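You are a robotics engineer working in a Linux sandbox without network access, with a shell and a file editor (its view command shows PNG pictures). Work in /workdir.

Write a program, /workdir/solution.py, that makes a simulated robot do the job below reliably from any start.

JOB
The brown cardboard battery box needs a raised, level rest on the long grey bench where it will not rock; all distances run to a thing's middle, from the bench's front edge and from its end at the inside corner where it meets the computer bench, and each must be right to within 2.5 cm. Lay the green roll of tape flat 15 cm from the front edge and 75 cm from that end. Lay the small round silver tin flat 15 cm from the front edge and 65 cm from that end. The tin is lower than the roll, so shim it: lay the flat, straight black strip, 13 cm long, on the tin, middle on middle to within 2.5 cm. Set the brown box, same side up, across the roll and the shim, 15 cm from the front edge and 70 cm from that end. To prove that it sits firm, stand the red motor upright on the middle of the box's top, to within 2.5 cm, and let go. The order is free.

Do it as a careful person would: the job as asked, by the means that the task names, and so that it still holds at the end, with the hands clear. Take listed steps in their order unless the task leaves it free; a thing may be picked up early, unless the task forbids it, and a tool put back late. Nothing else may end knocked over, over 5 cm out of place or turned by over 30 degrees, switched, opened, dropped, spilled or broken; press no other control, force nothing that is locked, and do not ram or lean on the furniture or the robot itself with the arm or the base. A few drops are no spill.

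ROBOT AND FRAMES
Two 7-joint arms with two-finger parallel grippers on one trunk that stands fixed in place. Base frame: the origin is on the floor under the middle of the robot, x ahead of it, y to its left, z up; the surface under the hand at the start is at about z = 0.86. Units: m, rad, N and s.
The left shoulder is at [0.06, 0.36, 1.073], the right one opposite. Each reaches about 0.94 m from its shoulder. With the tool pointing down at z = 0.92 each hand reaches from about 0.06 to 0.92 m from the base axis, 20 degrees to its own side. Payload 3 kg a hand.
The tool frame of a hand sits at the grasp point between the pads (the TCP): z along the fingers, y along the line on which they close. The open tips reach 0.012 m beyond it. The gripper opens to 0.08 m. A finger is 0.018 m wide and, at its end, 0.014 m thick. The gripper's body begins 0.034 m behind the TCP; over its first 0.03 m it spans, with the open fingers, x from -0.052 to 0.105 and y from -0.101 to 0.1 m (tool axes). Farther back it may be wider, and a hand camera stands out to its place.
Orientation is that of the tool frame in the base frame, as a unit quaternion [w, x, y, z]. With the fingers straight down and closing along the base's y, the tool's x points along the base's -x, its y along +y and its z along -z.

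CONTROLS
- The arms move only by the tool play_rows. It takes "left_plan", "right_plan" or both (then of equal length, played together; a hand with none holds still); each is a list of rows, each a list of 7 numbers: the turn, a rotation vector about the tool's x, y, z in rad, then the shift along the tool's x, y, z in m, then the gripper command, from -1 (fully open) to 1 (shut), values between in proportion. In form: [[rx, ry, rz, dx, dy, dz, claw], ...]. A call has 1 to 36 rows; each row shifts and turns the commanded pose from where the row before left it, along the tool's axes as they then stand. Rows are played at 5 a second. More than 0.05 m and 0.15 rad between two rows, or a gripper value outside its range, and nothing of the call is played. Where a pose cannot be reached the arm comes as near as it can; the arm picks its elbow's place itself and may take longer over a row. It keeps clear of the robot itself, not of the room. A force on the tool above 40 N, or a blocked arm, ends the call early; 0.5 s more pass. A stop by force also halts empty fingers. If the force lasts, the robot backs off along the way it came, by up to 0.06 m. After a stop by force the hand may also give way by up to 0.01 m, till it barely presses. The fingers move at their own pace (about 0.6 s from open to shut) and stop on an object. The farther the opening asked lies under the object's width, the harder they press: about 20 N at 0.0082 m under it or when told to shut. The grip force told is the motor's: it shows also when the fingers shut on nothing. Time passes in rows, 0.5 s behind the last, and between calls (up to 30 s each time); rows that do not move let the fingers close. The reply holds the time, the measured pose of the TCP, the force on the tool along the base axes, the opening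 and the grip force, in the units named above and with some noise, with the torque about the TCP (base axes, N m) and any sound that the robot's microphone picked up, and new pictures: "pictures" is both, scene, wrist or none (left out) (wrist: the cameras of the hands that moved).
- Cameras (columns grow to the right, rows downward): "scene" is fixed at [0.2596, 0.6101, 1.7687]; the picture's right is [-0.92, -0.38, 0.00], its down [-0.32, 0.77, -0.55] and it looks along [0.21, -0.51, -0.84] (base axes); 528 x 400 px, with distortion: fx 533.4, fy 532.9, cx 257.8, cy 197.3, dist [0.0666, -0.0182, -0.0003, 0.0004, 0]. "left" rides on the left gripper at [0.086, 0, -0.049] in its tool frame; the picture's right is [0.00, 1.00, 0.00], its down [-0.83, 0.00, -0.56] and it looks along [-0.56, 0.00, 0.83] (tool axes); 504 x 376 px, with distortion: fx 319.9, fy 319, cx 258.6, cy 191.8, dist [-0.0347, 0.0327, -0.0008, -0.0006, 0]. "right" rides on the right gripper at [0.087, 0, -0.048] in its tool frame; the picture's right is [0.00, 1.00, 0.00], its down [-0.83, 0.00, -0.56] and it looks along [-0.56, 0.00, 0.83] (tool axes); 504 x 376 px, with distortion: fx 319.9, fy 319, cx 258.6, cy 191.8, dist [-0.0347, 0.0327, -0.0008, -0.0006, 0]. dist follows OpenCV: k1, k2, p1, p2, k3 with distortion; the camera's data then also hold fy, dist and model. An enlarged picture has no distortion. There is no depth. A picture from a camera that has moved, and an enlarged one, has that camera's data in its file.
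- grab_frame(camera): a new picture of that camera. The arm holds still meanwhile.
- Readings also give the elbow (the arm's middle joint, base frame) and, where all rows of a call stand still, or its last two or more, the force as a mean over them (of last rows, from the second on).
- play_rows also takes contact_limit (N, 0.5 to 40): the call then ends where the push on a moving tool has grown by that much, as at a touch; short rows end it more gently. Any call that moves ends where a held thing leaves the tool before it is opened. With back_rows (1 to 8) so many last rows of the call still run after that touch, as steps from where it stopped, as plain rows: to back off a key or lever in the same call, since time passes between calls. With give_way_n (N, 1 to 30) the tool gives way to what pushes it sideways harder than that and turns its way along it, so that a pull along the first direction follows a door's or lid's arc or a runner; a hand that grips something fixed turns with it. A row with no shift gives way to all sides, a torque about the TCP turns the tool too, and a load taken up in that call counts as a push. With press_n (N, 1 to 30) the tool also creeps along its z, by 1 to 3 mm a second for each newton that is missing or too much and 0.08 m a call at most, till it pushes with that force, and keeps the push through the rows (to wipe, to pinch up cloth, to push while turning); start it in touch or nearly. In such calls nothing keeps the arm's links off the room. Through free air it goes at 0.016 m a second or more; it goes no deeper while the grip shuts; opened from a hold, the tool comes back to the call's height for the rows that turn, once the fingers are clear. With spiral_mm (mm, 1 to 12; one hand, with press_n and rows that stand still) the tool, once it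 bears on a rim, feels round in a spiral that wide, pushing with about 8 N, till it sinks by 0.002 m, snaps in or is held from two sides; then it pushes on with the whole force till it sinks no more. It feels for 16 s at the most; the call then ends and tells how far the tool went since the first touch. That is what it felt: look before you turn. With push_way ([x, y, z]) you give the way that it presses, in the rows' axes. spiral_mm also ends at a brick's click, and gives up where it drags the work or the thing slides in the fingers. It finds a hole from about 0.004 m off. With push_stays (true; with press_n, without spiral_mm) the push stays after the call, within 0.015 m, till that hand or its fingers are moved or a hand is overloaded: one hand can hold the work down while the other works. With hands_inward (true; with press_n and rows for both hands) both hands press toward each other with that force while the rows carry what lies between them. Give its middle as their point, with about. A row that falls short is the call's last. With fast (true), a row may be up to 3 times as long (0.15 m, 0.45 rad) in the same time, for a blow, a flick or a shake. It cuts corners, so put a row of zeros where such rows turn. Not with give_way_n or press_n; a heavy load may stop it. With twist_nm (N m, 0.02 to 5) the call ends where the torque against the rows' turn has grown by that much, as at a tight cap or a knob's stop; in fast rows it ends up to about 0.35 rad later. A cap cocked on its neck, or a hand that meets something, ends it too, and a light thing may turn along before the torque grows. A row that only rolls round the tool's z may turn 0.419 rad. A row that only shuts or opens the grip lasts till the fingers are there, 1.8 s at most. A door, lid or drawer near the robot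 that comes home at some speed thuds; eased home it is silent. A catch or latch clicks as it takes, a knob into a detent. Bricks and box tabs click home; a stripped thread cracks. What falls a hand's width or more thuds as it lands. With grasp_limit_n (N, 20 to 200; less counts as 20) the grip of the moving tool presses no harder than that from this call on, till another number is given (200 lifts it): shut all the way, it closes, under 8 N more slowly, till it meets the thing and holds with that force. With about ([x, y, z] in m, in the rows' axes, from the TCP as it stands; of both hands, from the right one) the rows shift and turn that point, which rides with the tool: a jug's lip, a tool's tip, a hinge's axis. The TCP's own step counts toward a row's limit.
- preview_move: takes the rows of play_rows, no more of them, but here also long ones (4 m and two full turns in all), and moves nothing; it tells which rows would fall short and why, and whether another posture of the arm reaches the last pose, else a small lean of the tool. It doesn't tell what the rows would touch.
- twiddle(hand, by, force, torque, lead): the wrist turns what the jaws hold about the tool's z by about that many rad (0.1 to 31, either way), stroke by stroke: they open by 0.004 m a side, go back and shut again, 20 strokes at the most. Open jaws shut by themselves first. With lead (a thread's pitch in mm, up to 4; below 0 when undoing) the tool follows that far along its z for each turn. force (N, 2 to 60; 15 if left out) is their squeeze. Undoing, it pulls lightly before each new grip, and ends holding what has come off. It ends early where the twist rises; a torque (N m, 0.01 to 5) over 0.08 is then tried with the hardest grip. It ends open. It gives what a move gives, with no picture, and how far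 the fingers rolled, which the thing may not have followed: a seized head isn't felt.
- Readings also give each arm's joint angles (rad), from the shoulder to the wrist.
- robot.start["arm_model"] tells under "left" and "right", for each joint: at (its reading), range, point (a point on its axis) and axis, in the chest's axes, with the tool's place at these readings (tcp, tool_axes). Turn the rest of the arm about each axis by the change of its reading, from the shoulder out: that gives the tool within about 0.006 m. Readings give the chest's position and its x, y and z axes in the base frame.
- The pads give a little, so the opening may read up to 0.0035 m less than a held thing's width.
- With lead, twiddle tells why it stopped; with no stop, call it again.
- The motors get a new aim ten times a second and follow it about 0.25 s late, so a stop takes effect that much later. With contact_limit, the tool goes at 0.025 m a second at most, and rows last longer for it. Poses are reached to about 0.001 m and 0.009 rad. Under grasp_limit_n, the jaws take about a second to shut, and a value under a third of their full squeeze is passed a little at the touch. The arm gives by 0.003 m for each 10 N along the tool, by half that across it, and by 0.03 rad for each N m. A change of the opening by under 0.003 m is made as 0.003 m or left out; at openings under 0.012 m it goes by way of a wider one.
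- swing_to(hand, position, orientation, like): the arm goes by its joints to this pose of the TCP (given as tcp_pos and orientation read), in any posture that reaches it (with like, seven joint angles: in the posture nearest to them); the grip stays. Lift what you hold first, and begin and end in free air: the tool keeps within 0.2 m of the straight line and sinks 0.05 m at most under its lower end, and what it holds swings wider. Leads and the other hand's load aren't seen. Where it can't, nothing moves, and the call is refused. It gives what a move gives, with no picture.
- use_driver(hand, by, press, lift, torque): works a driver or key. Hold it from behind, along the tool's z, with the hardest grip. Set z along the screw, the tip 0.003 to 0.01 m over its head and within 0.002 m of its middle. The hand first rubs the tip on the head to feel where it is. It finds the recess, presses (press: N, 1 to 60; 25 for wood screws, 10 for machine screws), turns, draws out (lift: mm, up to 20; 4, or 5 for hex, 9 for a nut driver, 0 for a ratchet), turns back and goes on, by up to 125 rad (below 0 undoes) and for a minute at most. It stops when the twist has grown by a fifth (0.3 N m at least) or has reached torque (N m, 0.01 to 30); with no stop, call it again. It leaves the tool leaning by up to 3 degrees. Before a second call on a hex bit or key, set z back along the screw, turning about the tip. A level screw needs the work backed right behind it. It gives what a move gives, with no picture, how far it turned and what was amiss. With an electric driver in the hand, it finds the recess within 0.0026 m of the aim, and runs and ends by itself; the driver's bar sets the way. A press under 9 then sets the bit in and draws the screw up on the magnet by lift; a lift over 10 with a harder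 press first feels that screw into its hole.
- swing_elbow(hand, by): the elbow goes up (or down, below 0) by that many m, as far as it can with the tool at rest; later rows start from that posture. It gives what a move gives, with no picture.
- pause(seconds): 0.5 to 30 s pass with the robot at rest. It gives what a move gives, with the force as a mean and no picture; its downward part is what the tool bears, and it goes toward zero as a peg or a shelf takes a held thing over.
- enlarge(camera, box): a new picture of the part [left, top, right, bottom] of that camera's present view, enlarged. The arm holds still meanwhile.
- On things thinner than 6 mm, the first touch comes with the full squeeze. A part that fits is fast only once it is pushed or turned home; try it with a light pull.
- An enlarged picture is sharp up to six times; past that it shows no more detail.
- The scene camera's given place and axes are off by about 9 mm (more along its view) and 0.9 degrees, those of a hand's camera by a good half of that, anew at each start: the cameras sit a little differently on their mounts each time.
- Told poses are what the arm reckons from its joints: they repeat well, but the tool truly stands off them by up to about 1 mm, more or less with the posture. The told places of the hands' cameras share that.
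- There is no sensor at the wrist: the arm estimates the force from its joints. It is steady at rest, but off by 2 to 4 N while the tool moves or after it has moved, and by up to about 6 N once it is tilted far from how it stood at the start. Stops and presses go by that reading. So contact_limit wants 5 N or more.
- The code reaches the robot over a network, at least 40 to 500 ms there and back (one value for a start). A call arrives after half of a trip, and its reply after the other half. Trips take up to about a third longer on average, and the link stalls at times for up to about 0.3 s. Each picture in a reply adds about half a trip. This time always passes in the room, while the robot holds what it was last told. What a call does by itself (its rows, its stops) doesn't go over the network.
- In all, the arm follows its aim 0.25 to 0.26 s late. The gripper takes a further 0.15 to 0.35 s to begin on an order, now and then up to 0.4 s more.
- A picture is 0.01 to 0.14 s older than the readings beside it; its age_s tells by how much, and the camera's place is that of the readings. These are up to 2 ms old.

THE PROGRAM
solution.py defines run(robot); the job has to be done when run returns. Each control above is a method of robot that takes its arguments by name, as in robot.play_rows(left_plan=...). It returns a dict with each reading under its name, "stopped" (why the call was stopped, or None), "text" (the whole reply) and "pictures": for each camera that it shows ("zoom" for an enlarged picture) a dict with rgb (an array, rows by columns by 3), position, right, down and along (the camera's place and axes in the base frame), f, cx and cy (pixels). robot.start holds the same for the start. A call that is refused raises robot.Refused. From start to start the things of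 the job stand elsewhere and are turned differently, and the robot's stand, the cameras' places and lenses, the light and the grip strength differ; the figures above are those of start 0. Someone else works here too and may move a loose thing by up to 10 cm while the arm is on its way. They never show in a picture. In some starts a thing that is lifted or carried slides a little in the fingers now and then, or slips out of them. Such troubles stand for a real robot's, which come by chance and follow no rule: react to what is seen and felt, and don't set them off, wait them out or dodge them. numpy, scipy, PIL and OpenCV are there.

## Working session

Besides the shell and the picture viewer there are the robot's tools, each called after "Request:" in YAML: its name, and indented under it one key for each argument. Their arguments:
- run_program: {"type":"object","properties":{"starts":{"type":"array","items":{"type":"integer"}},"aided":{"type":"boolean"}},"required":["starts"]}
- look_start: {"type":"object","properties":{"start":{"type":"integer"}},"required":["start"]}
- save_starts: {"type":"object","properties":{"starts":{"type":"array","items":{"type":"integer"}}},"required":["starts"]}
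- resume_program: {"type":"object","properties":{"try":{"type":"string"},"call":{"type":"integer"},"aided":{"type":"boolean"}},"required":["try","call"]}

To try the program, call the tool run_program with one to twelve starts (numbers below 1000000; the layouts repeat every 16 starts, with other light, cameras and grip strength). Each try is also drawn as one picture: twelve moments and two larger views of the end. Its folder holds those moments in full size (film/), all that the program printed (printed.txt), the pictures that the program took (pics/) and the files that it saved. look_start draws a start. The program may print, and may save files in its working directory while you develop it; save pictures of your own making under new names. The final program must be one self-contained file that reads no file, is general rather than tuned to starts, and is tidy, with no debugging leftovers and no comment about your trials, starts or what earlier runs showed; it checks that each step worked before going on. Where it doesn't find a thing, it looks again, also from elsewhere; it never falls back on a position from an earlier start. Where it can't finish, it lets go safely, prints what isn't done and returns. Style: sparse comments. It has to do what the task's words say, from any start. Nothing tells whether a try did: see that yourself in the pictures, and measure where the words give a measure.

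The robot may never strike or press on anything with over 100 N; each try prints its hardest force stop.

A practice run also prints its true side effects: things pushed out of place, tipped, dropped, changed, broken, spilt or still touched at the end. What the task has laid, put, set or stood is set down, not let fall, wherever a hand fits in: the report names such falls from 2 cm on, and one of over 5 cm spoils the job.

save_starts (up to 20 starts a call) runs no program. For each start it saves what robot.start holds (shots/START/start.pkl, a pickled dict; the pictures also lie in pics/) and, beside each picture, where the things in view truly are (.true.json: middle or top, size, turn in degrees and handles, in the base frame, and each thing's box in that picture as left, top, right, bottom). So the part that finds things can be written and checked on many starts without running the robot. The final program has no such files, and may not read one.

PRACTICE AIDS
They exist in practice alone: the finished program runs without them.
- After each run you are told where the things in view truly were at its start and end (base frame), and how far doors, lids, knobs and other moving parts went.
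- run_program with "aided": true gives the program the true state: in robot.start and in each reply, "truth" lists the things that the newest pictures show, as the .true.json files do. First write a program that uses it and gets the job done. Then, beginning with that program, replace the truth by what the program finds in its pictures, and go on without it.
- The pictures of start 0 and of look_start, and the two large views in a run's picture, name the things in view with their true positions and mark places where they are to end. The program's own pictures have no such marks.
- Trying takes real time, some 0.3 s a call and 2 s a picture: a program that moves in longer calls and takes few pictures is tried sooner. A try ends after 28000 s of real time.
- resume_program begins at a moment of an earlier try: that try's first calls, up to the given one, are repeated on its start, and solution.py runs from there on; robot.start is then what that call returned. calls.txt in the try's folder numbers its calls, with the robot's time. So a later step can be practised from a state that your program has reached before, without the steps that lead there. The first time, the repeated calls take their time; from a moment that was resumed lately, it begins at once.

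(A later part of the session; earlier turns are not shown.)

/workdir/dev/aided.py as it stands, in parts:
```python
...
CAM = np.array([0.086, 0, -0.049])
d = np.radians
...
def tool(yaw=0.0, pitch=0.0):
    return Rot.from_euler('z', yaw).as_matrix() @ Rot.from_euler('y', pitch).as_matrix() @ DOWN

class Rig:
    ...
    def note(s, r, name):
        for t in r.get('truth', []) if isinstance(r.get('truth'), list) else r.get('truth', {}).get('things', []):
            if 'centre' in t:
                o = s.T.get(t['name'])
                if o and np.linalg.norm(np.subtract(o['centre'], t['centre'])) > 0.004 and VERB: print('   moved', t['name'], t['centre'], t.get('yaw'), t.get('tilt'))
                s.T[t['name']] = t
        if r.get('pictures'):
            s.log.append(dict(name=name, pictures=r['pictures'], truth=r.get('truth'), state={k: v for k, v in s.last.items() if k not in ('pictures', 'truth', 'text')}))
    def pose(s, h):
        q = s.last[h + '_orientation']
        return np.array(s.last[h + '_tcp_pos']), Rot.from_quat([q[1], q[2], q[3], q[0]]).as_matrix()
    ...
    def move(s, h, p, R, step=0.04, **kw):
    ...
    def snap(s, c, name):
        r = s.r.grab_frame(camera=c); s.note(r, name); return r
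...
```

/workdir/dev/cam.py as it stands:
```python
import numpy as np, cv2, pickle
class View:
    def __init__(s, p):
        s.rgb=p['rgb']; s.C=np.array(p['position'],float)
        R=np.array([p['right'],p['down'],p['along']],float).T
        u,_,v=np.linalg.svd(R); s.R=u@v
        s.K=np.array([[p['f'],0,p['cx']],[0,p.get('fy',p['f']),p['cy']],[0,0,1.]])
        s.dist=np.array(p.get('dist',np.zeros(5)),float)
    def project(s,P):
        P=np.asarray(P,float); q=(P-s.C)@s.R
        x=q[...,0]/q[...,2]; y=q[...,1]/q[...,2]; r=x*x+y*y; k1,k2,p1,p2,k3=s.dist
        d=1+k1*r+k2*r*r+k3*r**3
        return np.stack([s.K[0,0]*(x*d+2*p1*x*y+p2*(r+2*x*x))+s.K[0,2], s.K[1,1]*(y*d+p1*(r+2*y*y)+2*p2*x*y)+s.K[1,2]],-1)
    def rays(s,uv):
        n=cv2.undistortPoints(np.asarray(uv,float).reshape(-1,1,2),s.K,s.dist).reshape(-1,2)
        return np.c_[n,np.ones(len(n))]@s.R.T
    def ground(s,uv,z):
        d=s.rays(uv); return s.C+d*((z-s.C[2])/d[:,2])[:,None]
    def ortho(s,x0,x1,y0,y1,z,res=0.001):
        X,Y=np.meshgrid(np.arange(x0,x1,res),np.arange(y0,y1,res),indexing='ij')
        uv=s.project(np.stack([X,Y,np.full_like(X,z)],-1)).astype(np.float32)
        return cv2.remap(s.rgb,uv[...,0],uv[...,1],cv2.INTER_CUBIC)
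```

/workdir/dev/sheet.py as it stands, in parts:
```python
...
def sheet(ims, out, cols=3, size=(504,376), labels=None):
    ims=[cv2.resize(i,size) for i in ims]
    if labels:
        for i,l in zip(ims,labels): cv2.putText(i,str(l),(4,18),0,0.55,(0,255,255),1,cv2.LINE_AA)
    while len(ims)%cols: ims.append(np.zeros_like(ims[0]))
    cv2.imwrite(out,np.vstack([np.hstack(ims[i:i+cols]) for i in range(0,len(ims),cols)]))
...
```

Request:
run_program:
  starts: [0]
  aided: true

```text
start 0: the program ran to its end; ended at 147 s after 116 calls; force stops 2, the hardest at 40 N; side effects: none; picture: runs/004_start0/film.png
truly, at the start (base frame, m): insulating tape middle [0.5, 0.03, 0.869], turned 180.0 degrees; solder paste tin middle [0.52, -0.12, 0.867], turned 180.0 degrees; frame arm middle [0.29, 0.05, 0.862], turned -90.0 degrees; battery box middle [0.465, 0.38, 1.01], turned -176.0 degrees; brushless motor middle [0.492, -0.25, 0.879], turned 180.0 degrees; black mapping drone second propeller middle [0.62, 0.18, 1.001], turned to 0.0 degrees (shut 0.0, open 360.0); black mapping drone first propeller middle [0.29, 0.18, 1.001], turned to -0.0 degrees (shut 0.0, open 360.0); black mapping drone middle [0.455, 0.38, 0.927], turned 180.0 degrees; grey inspection drone first propeller middle [0.575, 0.585, 1.12], turned to 0.0 degrees (shut 0.0, open 360.0); telemetry radio middle [0.56, -0.513, 1.02], turned 180.0 degrees; grey inspection drone fourth propeller middle [0.335, 0.585, 1.12], turned to 0.0 degrees (shut 0.0, open 360.0); gimbal box middle [0.51, -0.5, 0.915], turned -178.0 degrees; black mapping drone third propeller middle [0.62, 0.58, 1.001], turned to 0.0 degrees (shut 0.0, open 360.0)
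truly, at the end (base frame, m): insulating tape middle [0.351, -0.08, 0.87], turned -180.0 degrees; drone bench top [0.44, 0.65, 0.86], turned 180.0 degrees; solder paste tin middle [0.35, -0.18, 0.867], turned -180.0 degrees; frame arm middle [0.29, 0.05, 0.862], turned -90.0 degrees; battery box middle [0.352, -0.132, 0.908], turned 90.0 degrees; brushless motor middle [0.343, -0.131, 0.958], turned 180.0 degrees; grey inspection drone fourth propeller middle [0.335, 0.585, 1.12], turned to 0.0 degrees (shut 0.0, open 360.0); grey inspection drone first propeller middle [0.575, 0.585, 1.12], turned to 0.0 degrees (shut 0.0, open 360.0); black mapping drone middle [0.455, 0.38, 0.927], turned 180.0 degrees; black mapping drone first propeller middle [0.29, 0.18, 1.001], turned to -1.6 degrees (shut 0.0, open 360.0); black mapping drone second propeller middle [0.62, 0.18, 1.001], turned to 0.0 degrees (shut 0.0, open 360.0); black mapping drone fourth propeller middle [0.29, 0.58, 1.001], turned to 0.0 degrees (shut 0.0, open 360.0); gimbal box middle [0.51, -0.5, 0.915], turned -178.0 degrees; black mapping drone third propeller middle [0.62, 0.58, 1.001], turned to 0.0 degrees (shut 0.0, open 360.0)
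truly, parts that move: black mapping drone second propeller turns from 0 (shut) to 360 (open) degrees: 0 at the start, 0 to 0 on the way, 0 at the end; black mapping drone first propeller turns from 0 (shut) to 360 (open) degrees: -0 at the start, -7.1 to -0 on the way, -1.6 at the end; grey inspection drone first propeller turns from 0 (shut) to 360 (open) degrees: 0 at the start, 0 to 0 on the way, 0 at the end; grey inspection drone fourth propeller turns from 0 (shut) to 360 (open) degrees: 0 at the start, 0 to 0 on the way, 0 at the end; black mapping drone third propeller turns from 0 (shut) to 360 (open) degrees: 0 at the start, 0 to 0 on the way, 0 at the end; black mapping drone fourth propeller turns from 0 (shut) to 360 (open) degrees: -0 at the start, -0 to -0 on the way, 0 at the end; tall camera drone gimbal camera turns from 0 (shut) to 80 (open) degrees: 0 at the start, 0 to 0 on the way, 0 at the end; copier copy button slides from 0 (shut) to 4 (open) mm: -0 at the start, -0 to -0 on the way, -0 at the end
0
l [ 0.35  -0.13   0.931] err [-0.6 -0.8 -0.4] [ 0.  0. -0.] None F [-0.6, -0.2, -7.9] w 0.075 19.5
   moved battery box [0.35, -0.13, 0.922] 90.0 0
battery box w 0.075 0.075 19.5 F [-0.6, -0.2, -7.9] [0.35, -0.13, 0.922] 90.0 0
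l [ 0.35  -0.13   0.915] err [ 0.2 -0.1  3.3] [ 0.2  0.  -0. ] stopped in row 8 (left hand): the force on the tool changed by as much as was asked; the commanded pose now lies on the row's line, as far along as the tool got F [-0.8, 0.4, -8.0] w 0.075 20.4
jaws 0.08 0.08 0.2 [-0.3, -1.5, 0.6] None
l [ 0.35  -0.13   0.979] err [0.4 0.  0.1] [ 0.   0.  -0.4] None F [-0.1, -2.5, -0.3] w 0.08 0.1
jaws 0.08 0.08 0.1 [-0.2, -2.4, -0.3] None
l [ 0.35  -0.137  1.153] err [ 1.6 -0.2 -0.3] [-0.3  0.2  0.6] None F [-1.9, 0.7, 1.2] w 0.08 0.1
   moved battery box [0.352, -0.133, 0.908] 90.0 3
l [0.444 0.36  1.291] err [ 2.2 -1.   2.8] [ 0.2 -0.2 -0.3] None F [-0.3, -3.0, 0.1] w 0.08 0.1
r [ 0.499 -0.25   1.093] err [-0.2  0.2 -0.3] [-0.1  0.1  0.1] None F [2.2, -0.8, -1.0] w 0.08 0.1
jaws 0.08 0.08 0.1 [1.9, -1.5, -1.2] None
r [ 0.5   -0.25   0.929] err [-0.2  0.1  0.9] [ 0.3  0.2 -0.2] None F [1.5, -1.1, -1.1] w 0.08 0.0
r [ 0.5   -0.25   0.882] err [-0.4  0.4 -1. ] [-0.6 -0.2  0.3] None F [1.8, -0.6, -1.9] w 0.08 0.1
jaws 0 0.0467 19.8 [1.2, -0.6, -1.0] None
r [ 0.5   -0.25   0.982] err [ 0.   0.3 -0.2] [-0.1  0.  -0.2] None F [1.5, -0.2, -1.5] w 0.0467 20.2
   moved brushless motor [0.492, -0.25, 0.98] 180.0 0
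r [ 0.35  -0.13   0.982] err [ 0.7 -0.9  0.2] [ 0.2 -0.1  0.2] None F [2.3, -1.1, -2.5] w 0.0467 20.1
r [ 0.35  -0.13   0.973] err [-0.3  0.6  0.4] [ 0.3 -0.1 -0.3] None F [1.7, -1.2, -2.3] w 0.0467 20.0
   moved brushless motor [0.343, -0.129, 0.972] 179.0 1
brushless motor w 0.0467 0.0467 20.0 F [1.7, -1.2, -2.3] [0.343, -0.129, 0.972] 179.0 1
r [ 0.35  -0.13   0.957] err [-0.2 -0.2  3.1] [-0.2  0.1  0.1] stopped in row 9 (right hand): the force on the tool changed by as much as was asked; the commanded pose now lies on the row's line, as far along as the tool got F [1.4, -0.7, 0.2] w 0.0467 20.1
jaws 0.07 0.0697 0.0 [1.1, -0.4, 0.1] None
r [ 0.35  -0.13   1.021] err [-0.3 -0.5  0.2] [-0.2  0.1  0. ] None F [0.6, -0.8, -1.6] w 0.0697 0.0
jaws 0.08 0.0798 0.1 [0.6, -0.9, -1.4] None
r [ 0.357 -0.13   1.195] err [ 0.1 -0.2  0.4] [-0.2 -0.2 -0.2] None F [1.4, -0.7, -0.6] w 0.0798 0.0
   moved brushless motor [0.343, -0.131, 0.958] 180.0 3
r [ 0.338 -0.264  1.187] err [ 0.3  0.4 -0.8] [0.2 0.2 0.4] None F [1.2, -0.2, -0.3] w 0.0798 0.0
```

```bash
cd /workdir; cut -c1-170 runs/004_start0/printed.txt | head -75 | tail -68
```

```text
r [0.507 0.03  1.073] err [0.2 1.5 0.5] [0.4 0.1 0.1] None F [2.3, -1.0, -2.9] w 0.08 0.1
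jaws 0.08 0.08 0.0 [0.5, -0.6, -2.1] None
r [0.5   0.03  0.909] err [-0.1 -1.1  0.3] [-0.1  0.1  0. ] None F [1.4, -0.9, -1.9] w 0.08 0.0
r [0.5   0.03  0.876] err [-0.3  0.9 -0.6] [-0.1  0.1  0.1] None F [1.5, -1.1, -1.4] w 0.08 0.1
jaws 0 0.0616 19.9 [1.6, -1.1, -1.6] None
r [0.5   0.03  0.906] err [ 0.1 -0.3  0. ] [-0.1  0.1 -0.5] None F [1.1, -1.0, -1.4] w 0.0616 19.8
   moved insulating tape [0.5, 0.029, 0.9] 179.0 0
r [ 0.35  -0.08   0.906] err [ 0.5 -0.5 -0.7] [0.2 0.  0.2] None F [2.8, -1.2, -0.1] w 0.0616 19.4
r [ 0.35  -0.08   0.888] err [-0.4 -0.9  0.4] [0.2 0.  0.1] None F [1.2, -0.5, 1.1] w 0.0616 20.1
   moved insulating tape [0.35, -0.081, 0.882] -180.0 0
insulating tape w 0.0616 0.0616 20.1 F [1.2, -0.5, 1.1] [0.35, -0.081, 0.882] -180.0 0
r [ 0.35  -0.08   0.872] err [0.4 0.6 3.6] [-0.2 -0.2  0.2] stopped in row 9 (right hand): the force on the tool changed by as much as was asked; the commanded pose now l
jaws 0.08 0.0794 0.0 [1.5, -0.2, -0.9] None
r [ 0.35  -0.08   0.936] err [-0.7 -0.2  0. ] [-0.2 -0.2 -0.3] None F [1.7, -1.2, -0.1] w 0.0794 0.0
jaws 0.08 0.0794 0.1 [1.7, -0.8, 0.4] None
r [ 0.357 -0.08   1.11 ] err [ 0.7 -1.2 -0.2] [ 0.3 -0.  -0.1] None F [1.2, -0.9, -1.2] w 0.0794 0.0
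   moved insulating tape [0.351, -0.079, 0.869] -180.0 0
r [ 0.527 -0.12   1.068] err [-0.5  1.3  0.6] [-0.2  0.1  0. ] None F [1.5, -1.8, -1.6] w 0.0794 0.1
jaws 0.08 0.0794 0.0 [2.2, -2.1, -0.9] None
r [ 0.52  -0.12   0.904] err [-0.2  0.9  1.1] [0.2 0.3 0.1] None F [2.1, -0.4, -2.3] w 0.0794 0.0
r [ 0.52  -0.12   0.875] err [ 0.1 -0.2 -1.1] [-0.3  0.2  0.1] None F [1.1, -0.7, -2.6] w 0.0794 0.1
jaws 0 0.0515 19.8 [0.4, -1.0, -0.3] None
r [ 0.52  -0.12   0.905] err [ 0.  -0.1  0.1] [0.1 0.3 0.1] None F [1.4, -0.3, -1.7] w 0.0515 19.6
   moved solder paste tin [0.52, -0.12, 0.899] 180.0 1
r [ 0.35  -0.18   0.905] err [-0.9  0.7 -0.1] [ 0.2  0.2 -0.3] None F [1.9, -0.7, -1.4] w 0.0515 20.7
r [ 0.35  -0.18   0.887] err [ 0.1 -0.4 -0.4] [ 0.  -0.5  0.1] None F [1.1, -0.2, -1.8] w 0.0515 19.6
   moved solder paste tin [0.35, -0.18, 0.88] 180.0 0
solder paste tin w 0.0515 0.0515 19.6 F [1.1, -0.2, -1.8] [0.35, -0.18, 0.88] 180.0 0
r [ 0.35  -0.18   0.871] err [0.1 0.6 2.8] [-0.2  0.1  0.1] stopped in row 8 (right hand): the force on the tool changed by as much as was asked; the commanded pose now l
jaws 0.07 0.0705 0.0 [2.4, -0.9, -1.1] None
r [ 0.35  -0.18   0.935] err [ 0.   0.1 -0.5] [-0.2  0.   0.1] None F [0.5, -1.0, -0.3] w 0.0705 0.0
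jaws 0.08 0.08 0.1 [0.5, -1.3, -0.2] None
r [ 0.357 -0.18   1.109] err [-0.4 -2.   0.5] [ 0.4 -0.3 -0.2] None F [2.2, -2.0, -2.1] w 0.08 0.1
   moved solder paste tin [0.35, -0.179, 0.867] 180.0 0
r [0.29  0.057 1.059] err [-0.1  1.  -0.1] [-0.1  0.4 -0. ] None F [0.5, -1.7, -0.4] w 0.08 0.1
jaws 0.05 0.05 0.1 [1.2, -1.4, -1.2] None
r [0.29  0.05  0.895] err [  0.    4.4 108.8] [-17.6   0.1   0.2] stopped in row 4 (right hand): the force on the tool passed its limit at 40 N (the readings are from aft
r [0.29  0.05  0.873] err [-1.00e-01  3.70e+00  1.13e+02] [-15.    0.6   0.7] stopped in row 6 (right hand): the force on the tool changed by as much as was asked; the co
jaws 0 0.0 14.2 [0.9, 0.5, -0.8] None
r [0.29  0.05  0.913] err [-0.3  3.6 58.9] [-11.9   0.6   0.3] stopped in row 3 (right hand): the force on the tool passed its limit at 40 N (the readings are from after 
r [ 0.35  -0.18   0.913] err [-0.5 -0.9  0.3] [ 0.1 -0.2 -0.1] None F [1.2, 0.5, -1.2] w 0.0 0.0
r [ 0.35  -0.18   0.899] err [-0.2  1.   0. ] [-0.2  0.2  0. ] None F [1.9, -1.2, -1.5] w 0.0 0.1
frame arm w 0.0 0.0 0.1 F [1.9, -1.2, -1.5] [0.29, 0.05, 0.862] -90.0 0
r [ 0.35  -0.18   0.883] err [ 0.4 -0.4  2.5] [ 0.  -0.2  0. ] stopped in row 9 (right hand): the force on the tool changed by as much as was asked; the commanded pose no
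jaws 0.035 0.035 0.1 [0.0, -1.4, 0.6] None
r [ 0.35  -0.18   0.947] err [-0.2  0.  -0.2] [-0.1  0.1  0. ] None F [1.1, -1.2, -1.9] w 0.035 0.1
jaws 0.08 0.08 0.1 [1.7, -0.5, -1.8] None
r [ 0.357 -0.18   1.121] err [-0.2  0.1 -0.3] [-0.   0.1 -0.1] None F [1.2, -1.0, -1.8] w 0.08 0.0
r [ 0.397 -0.433  1.275] err [ 0.4 -0.9 -0.5] [0.5 0.1 0. ] None F [1.4, -2.1, -1.1] w 0.08 0.1
l [0.472 0.381 1.234] err [-0.2 -1.1 -0.4] [ 0.1  0.1 -0.3] None F [1.3, -3.0, -0.5] w 0.08 0.1
jaws 0.08 0.08 0.0 [0.9, -2.5, 0.5] None
l [0.465 0.38  1.07 ] err [ 0.6 -0.9  0.5] [-0.2 -0.   0.5] None F [0.2, -1.3, 2.0] w 0.08 0.0
l [0.465 0.38  1.02 ] err [ 0.6  0.5 -0.1] [0.2 0.1 0. ] None F [-0.2, -2.5, 0.1] w 0.08 0.1
jaws 0 0.075 20.2 [-0.2, -1.3, 1.0] None
l [0.465 0.38  1.065] err [-0.3  1.  -0.1] [0.1 0.2 0. ] None F [-0.9, -0.9, -9.2] w 0.075 19.9
   moved battery box [0.464, 0.381, 1.056] -176.0 0
l [ 0.465 -0.01   1.065] err [-1.1 -0.4  0.6] [-0.1 -0.5 -0.4] None F [-0.7, 0.0, -9.4] w 0.075 19.4
l [ 0.35  -0.13   1.065] err [ 0.3 -0.5  1.3] [0.2 0.  0.4] None F [0.2, -1.4, -8.7] w 0.075 20.0
l [ 0.35  -0.13   0.931] err [-0.6 -0.8 -0.4] [ 0.  0. -0.] None F [-0.6, -0.2, -7.9] w 0.075 19.5
   moved battery box [0.35, -0.13, 0.922] 90.0 0
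battery box w 0.075 0.075 19.5 F [-0.6, -0.2, -7.9] [0.35, -0.13, 0.922] 90.0 0
l [ 0.35  -0.13   0.915] err [ 0.2 -0.1  3.3] [ 0.2  0.  -0. ] stopped in row 8 (left hand): the force on the tool changed by as much as was asked; the commanded pose now
jaws 0.08 0.08 0.2 [-0.3, -1.5, 0.6] None
l [ 0.35  -0.13   0.979] err [0.4 0.  0.1] [ 0.   0.  -0.4] None F [-0.1, -2.5, -0.3] w 0.08 0.1
jaws 0.08 0.08 0.1 [-0.2, -2.4, -0.3] None
l [ 0.35  -0.137  1.153] err [ 1.6 -0.2 -0.3] [-0.3  0.2  0.6] None F [-1.9, 0.7, 1.2] w 0.08 0.1
   moved battery box [0.352, -0.133, 0.908] 90.0 3
l [0.444 0.36  1.291] err [ 2.2 -1.   2.8] [ 0.2 -0.2 -0.3] None F [-0.3, -3.0, 0.1] w 0.08 0.1
```

View /workdir/runs/004_start0/film.png

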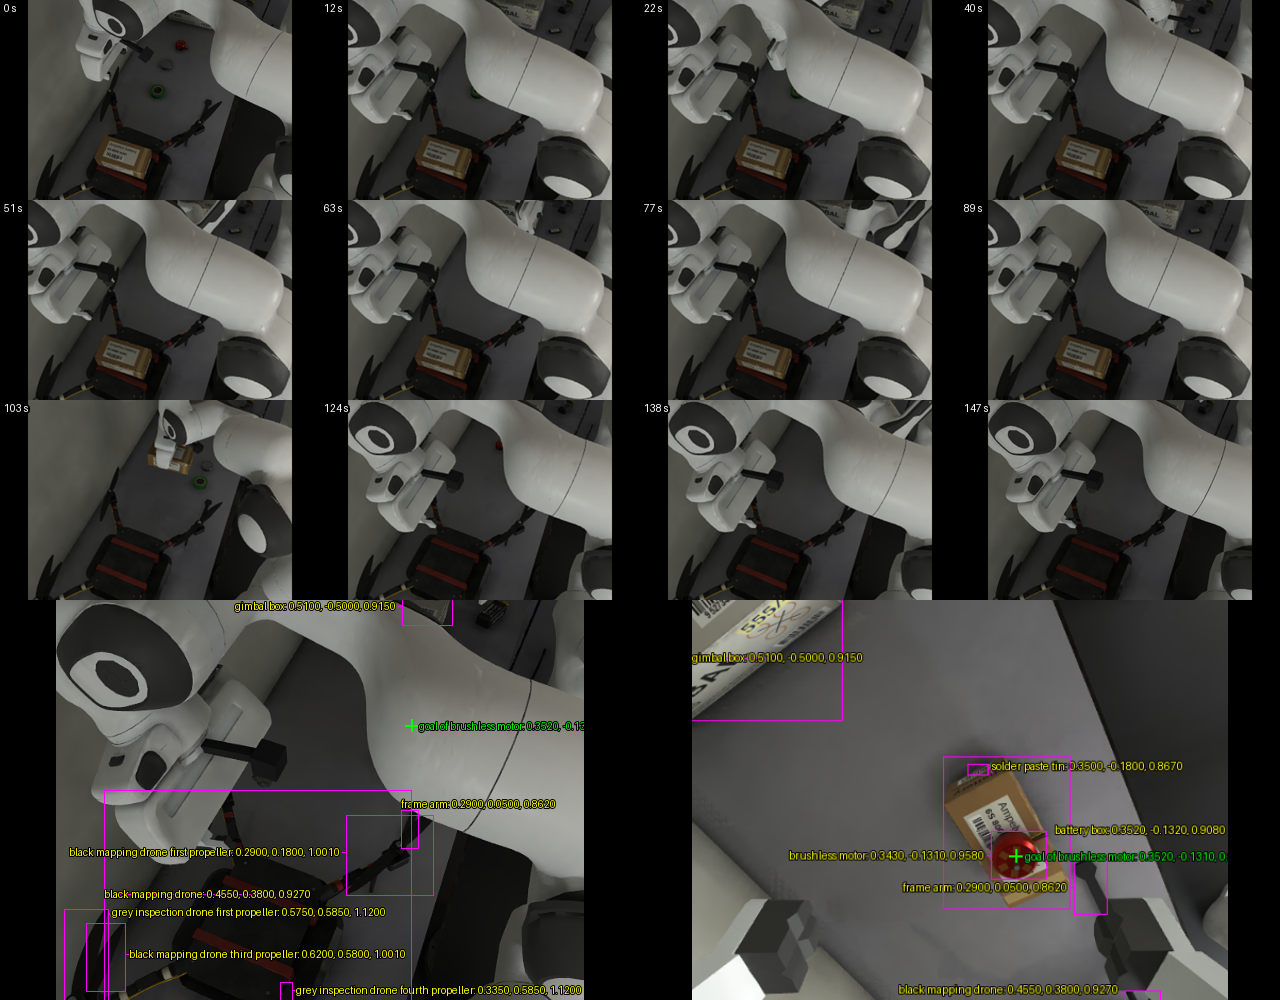

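```bash
cd /workdir; cat > t.py <<'E'
import sys; sys.path.insert(0,'dev')
from cam import *; from sheet import sheet
L=pickle.load(open('runs/004_start0/log.pkl','rb'))
ims=[];lab=[]
for e in L[1:]:
    if any(k in e['name'] for k in ['gripped','lifted','frame arm hover','frame arm over','frame arm placed','L4','tape hover','tape placed']): continue
    p=list(e['pictures'].values())[0]
    ims.append(p['rgb'][:,:,::-1].copy()); lab.append(e['name'])
sheet(ims,'v.png',5,(403,300),lab)
E
python3 t.py
sed '/^def job/,$d' dev/aided.py > solution.py; cat >> solution.py <<'E'
def run(robot):
    g = Rig(robot)
    g.move('right', [0.42, -0.25, 1.15], tool(0))
    R = tool(d(-90), d(-56))
    g.move('left', np.array([0.42, 0.22, 1.30]) - R @ CAM, R)
    g.snap('left', 'h0')
    g.move('right', [0.42, -0.25, 1.15], tool(d(90)))
    g.snap('left', 'h90')
    g.move('right', [0.42, -0.25, 1.15], tool(d(-90)))
    g.snap('left', 'h-90')
    g.move('left', [0.42, 0.36, 1.30], tool(0, d(20)))
    R = tool(d(90), d(25))
    g.move('right', [0.29, 0.03, 1.06], R)
    g.snap('right', 'strip')
    r = robot.enlarge(camera='right', box=[150, 60, 370, 300]); g.note(r, 'zoom'); print({k: v for k, v in r['pictures']['zoom'].items() if k != 'rgb'}, r['pictures']['zoom']['rgb'].shape)
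    p0, R0 = g.pose('right')
    for i in range(6):
        g.last = robot.play_rows(right_plan=[[0, 0, 0, 0, 0, 0, -1]])
        print(g.last['right_tcp_pos'], g.last['right_orientation'])
    for i in range(4):
        g.last = robot.play_rows(right_plan=[[0, 0, 0, 0, 0.0005, 0, -1]])
        print(g.last['right_tcp_pos'], g.last['right_orientation'])
    print(g.last['text'])
    pickle.dump(g.log, open('log.pkl', 'wb'))
E
```

```text
(no output)
```

View /workdir/v.png

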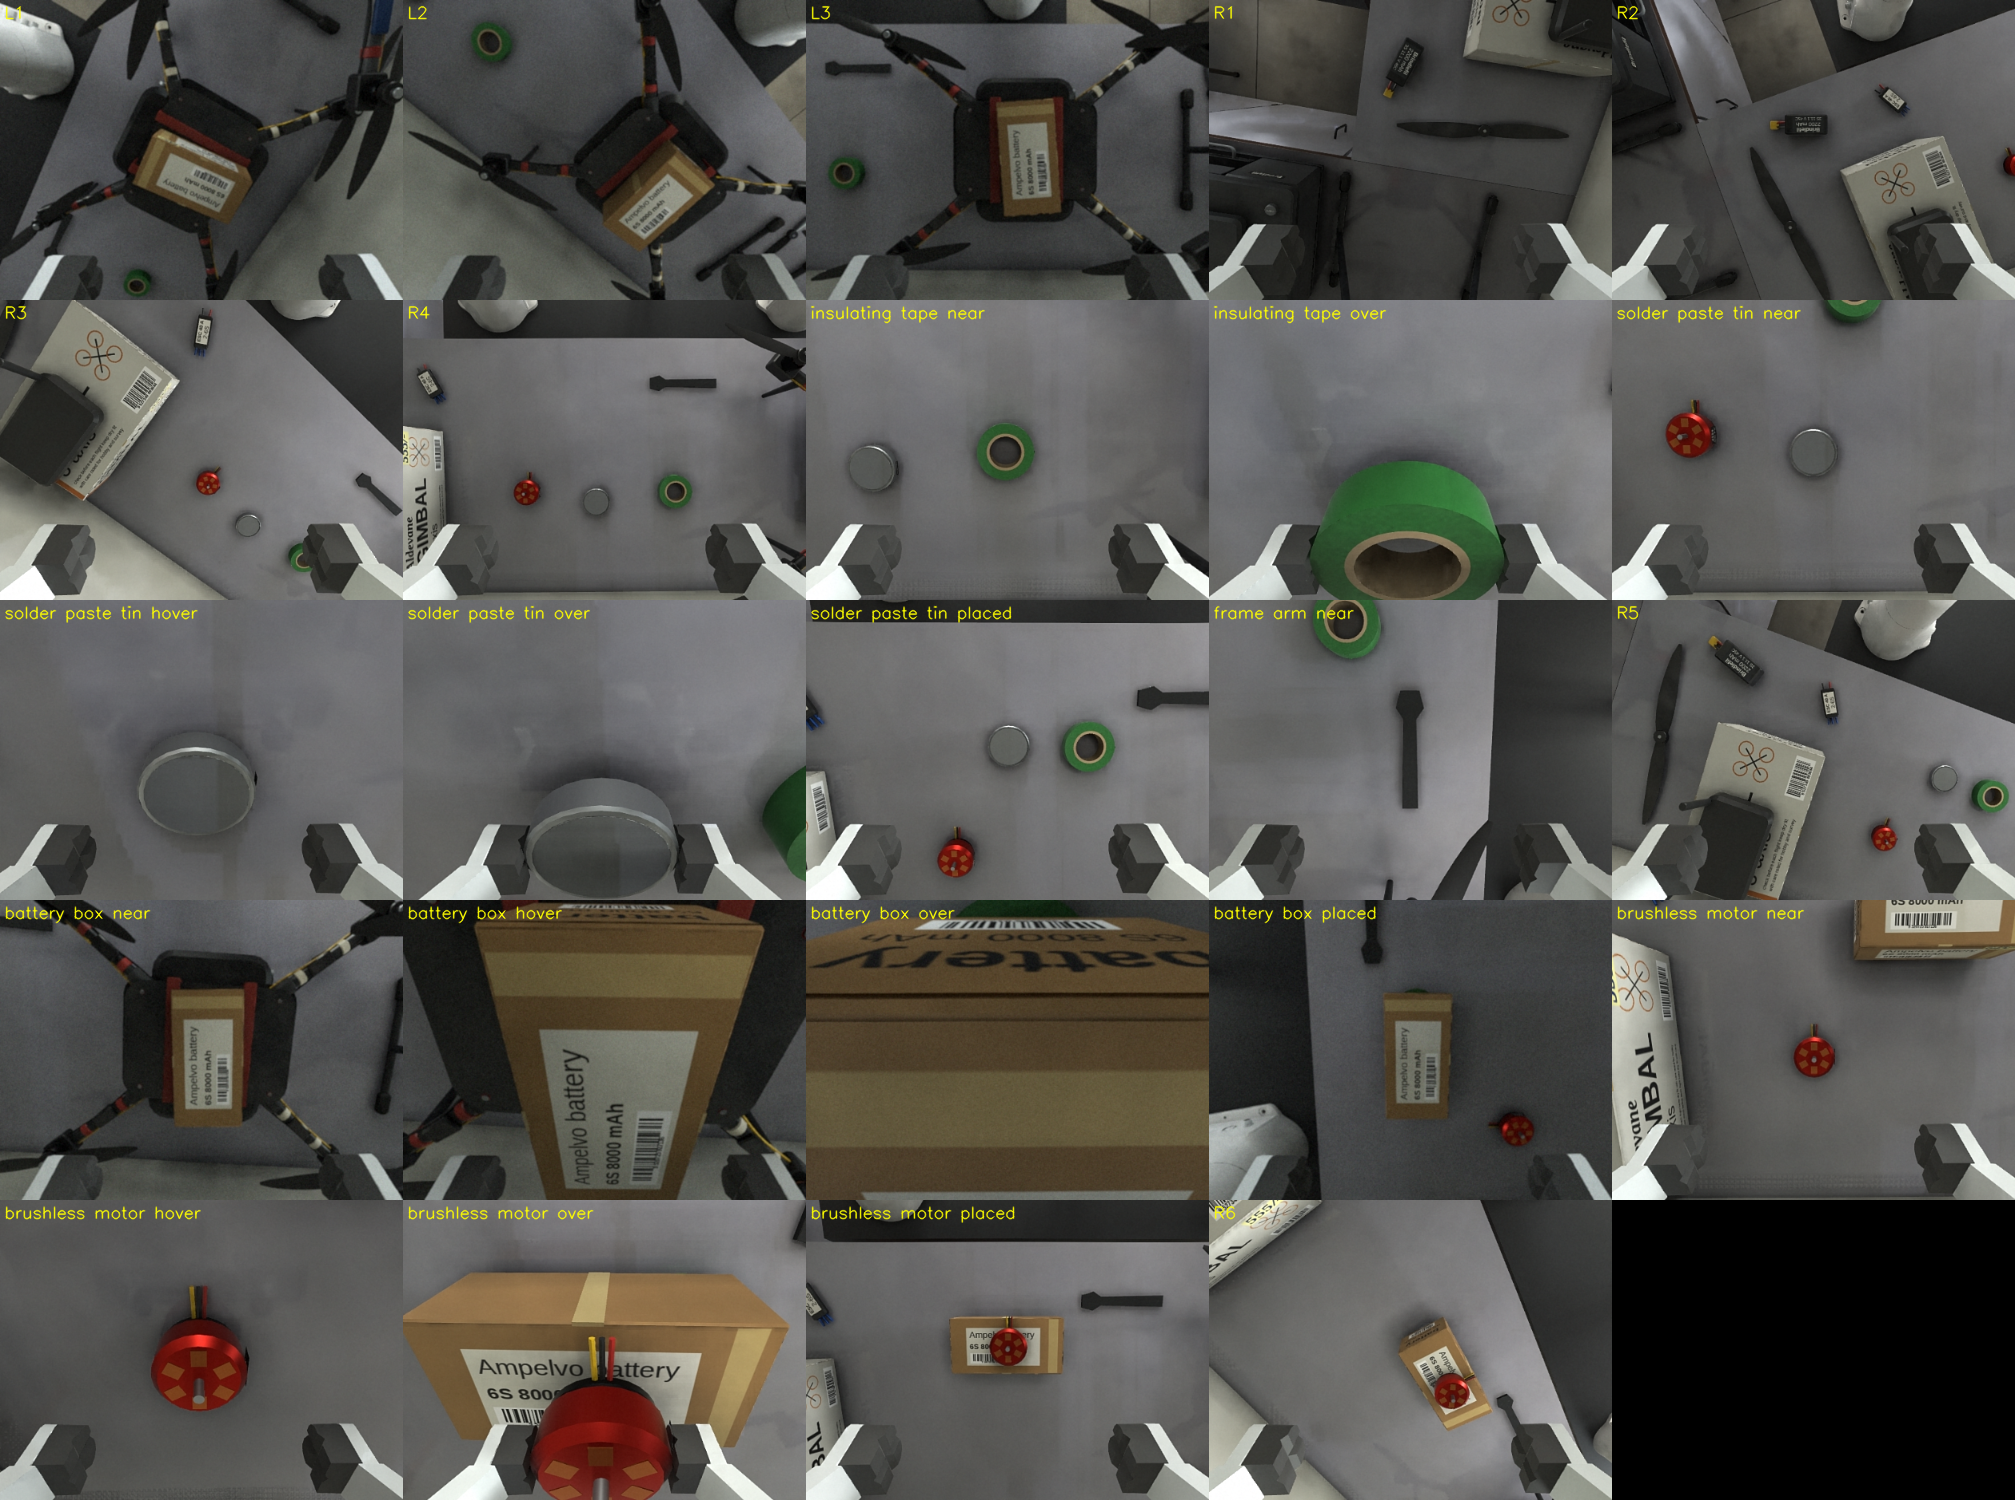

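Request:
run_program:
  starts: [0]
  aided: true

```text
start 0: the program ran to its end; ended at 28 s after 21 calls; force stops 0; side effects: none; picture: runs/005_start0/film.png
truly, at the start (base frame, m): insulating tape middle [0.5, 0.03, 0.869], turned 180.0 degrees; solder paste tin middle [0.52, -0.12, 0.867], turned 180.0 degrees; frame arm middle [0.29, 0.05, 0.862], turned -90.0 degrees; battery box middle [0.465, 0.38, 1.01], turned -176.0 degrees; brushless motor middle [0.492, -0.25, 0.879], turned 180.0 degrees; black mapping drone second propeller middle [0.62, 0.18, 1.001], turned to 0.0 degrees (shut 0.0, open 360.0); black mapping drone first propeller middle [0.29, 0.18, 1.001], turned to -0.0 degrees (shut 0.0, open 360.0); black mapping drone middle [0.455, 0.38, 0.927], turned 180.0 degrees; grey inspection drone first propeller middle [0.575, 0.585, 1.12], turned to 0.0 degrees (shut 0.0, open 360.0); telemetry radio middle [0.56, -0.513, 1.02], turned 180.0 degrees; grey inspection drone fourth propeller middle [0.335, 0.585, 1.12], turned to 0.0 degrees (shut 0.0, open 360.0); gimbal box middle [0.51, -0.5, 0.915], turned -178.0 degrees; black mapping drone third propeller middle [0.62, 0.58, 1.001], turned to 0.0 degrees (shut 0.0, open 360.0)
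truly, at the end (base frame, m): solder paste tin middle [0.52, -0.12, 0.867], turned 180.0 degrees; frame arm middle [0.29, 0.05, 0.862], turned -90.0 degrees; battery box middle [0.465, 0.38, 1.01], turned -176.0 degrees; brushless motor middle [0.492, -0.25, 0.879], turned 180.0 degrees; grey inspection drone fourth propeller middle [0.335, 0.585, 1.12], turned to 0.0 degrees (shut 0.0, open 360.0); grey inspection drone first propeller middle [0.575, 0.585, 1.12], turned to 0.0 degrees (shut 0.0, open 360.0); black mapping drone first propeller middle [0.29, 0.18, 1.001], turned to -0.0 degrees (shut 0.0, open 360.0); black mapping drone middle [0.455, 0.38, 0.927], turned 180.0 degrees; speed controller middle [0.29, -0.44, 0.865], turned -150.0 degrees; telemetry radio middle [0.56, -0.513, 1.02], turned 180.0 degrees; gimbal box middle [0.51, -0.5, 0.915], turned -178.0 degrees; black mapping drone third propeller middle [0.62, 0.58, 1.001], turned to 0.0 degrees (shut 0.0, open 360.0)
truly, parts that move: black mapping drone second propeller turns from 0 (shut) to 360 (open) degrees: 0 at the start, 0 to 0 on the way, 0 at the end; black mapping drone first propeller turns from 0 (shut) to 360 (open) degrees: -0 at the start, -0 to -0 on the way, -0 at the end; grey inspection drone first propeller turns from 0 (shut) to 360 (open) degrees: 0 at the start, 0 to 0 on the way, 0 at the end; grey inspection drone fourth propeller turns from 0 (shut) to 360 (open) degrees: 0 at the start, 0 to 0 on the way, 0 at the end; black mapping drone third propeller turns from 0 (shut) to 360 (open) degrees: 0 at the start, 0 to 0 on the way, 0 at the end
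r [0.29 0.03 1.06] err [  91.6 -195.1   61.7] [1.000e-01 2.770e+01 1.225e+02] None F [0.9, -0.7, -0.2] w 0.08 0.0
{'position': array([ 0.4429, -0.1081,  1.1761]), 'right': array([ 0.5823, -0.7935,  0.1769]), 'down': array([-0.7534, -0.4448,  0.4844]), 'along': array([-0.3056, -0.4154, -0.8568]), 'f': 496.7, 'cx': 249.6, 'cy': 206.5, 'age_s': 0.015} (376, 504, 3)
[0.3812, -0.1648, 1.1221] [0.072, 0.944, 0.314, 0.067]
[0.3812, -0.1648, 1.1221] [0.072, 0.944, 0.314, 0.067]
[0.3812, -0.1648, 1.1221] [0.072, 0.944, 0.314, 0.067]
[0.3812, -0.1649, 1.1221] [0.072, 0.944, 0.314, 0.067]
[0.3812, -0.1648, 1.1221] [0.072, 0.944, 0.314, 0.067]
[0.3812, -0.1648, 1.1221] [0.072, 0.944, 0.314, 0.067]
[0.3814, -0.1659, 1.1223] [0.072, 0.944, 0.314, 0.066]
[0.3814, -0.1659, 1.1223] [0.072, 0.944, 0.314, 0.066]
[0.3817, -0.1668, 1.1221] [0.072, 0.944, 0.314, 0.066]
[0.3817, -0.1667, 1.1221] [0.072, 0.944, 0.314, 0.066]
time_s: 27.6
left_tcp_pos: [0.4209, 0.3597, 1.3005]
left_orientation: [-0.176, 0.005, 0.984, -0.001]
left_force: [0.0, -1.4, 0.4]
left_torque: [0.16, 0.1, -0.04]
left_grip_width: 0.08
left_gripper_force: 0.1
left_joint angles: [0.124, -0.325, -0.096, 1.778, -0.019, 2.039, 0.023]
left_elbow: [0.038, 0.3709, 1.399]
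right_tcp_pos: [0.3817, -0.1667, 1.1221]
right_orientation: [0.072, 0.944, 0.314, 0.066]
right_force: [2.0, 0.2, -0.8]
right_torque: [-0.19, 0.13, 0.1]
right_grip_width: 0.08
right_gripper_force: 0.0
right_joint angles: [-1.049, -1.719, 0.885, 2.44, 1.091, 1.918, 2.068]
right_elbow: [-0.044, -0.0511, 1.078]
right joints allow a turn about the tool's z of: [0.0, -6.283]
chest position: [0.0001, -0.0001, 1.0731]
chest axes: [[1.0, 0.0, 0.0], [0.0, 1.0, 0.0], [0.0, 0.0, 1.0]]
```

```bash
cd /workdir; cat > t.py <<'E'
import sys; sys.path.insert(0,'dev')
from cam import *; from sheet import sheet
L=pickle.load(open('runs/005_start0/log.pkl','rb'))
ims=[]
for e in L[1:4]:
    v=View(e['pictures']['left']); tcp=np.array(e['state']['right_tcp_pos'])
    res=0.0008
    Z,X=np.meshgrid(np.arange(0.42,-0.04,-res),np.arange(-0.22,0.22,res),indexing='ij')
    uv=v.project(np.stack([X+tcp[0],np.full_like(X,tcp[1]),Z+tcp[2]],-1)).astype(np.float32)
    im=cv2.remap(v.rgb,uv[...,0],uv[...,1],cv2.INTER_CUBIC)[:,:,::-1].copy()
    im=np.clip(im*1.3,0,255).astype(np.uint8)
    for z in np.arange(0,0.41,0.05):
        r=int((0.42-z)/res); cv2.line(im,(0,r),(im.shape[1],r),(0,200,255),1); cv2.putText(im,f'{z:.2f}',(2,r-2),0,0.4,(0,255,255))
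    for x in np.arange(-0.2,0.21,0.05):
        c=int((x+0.22)/res); cv2.line(im,(c,0),(c,im.shape[0]),(0,200,255),1); cv2.putText(im,f'{x:.2f}',(c+2,12),0,0.4,(0,255,255))
    ims.append(im)
cv2.imwrite('v.png',np.hstack(ims))
E
python3 t.py
```

```text
(no output)
```

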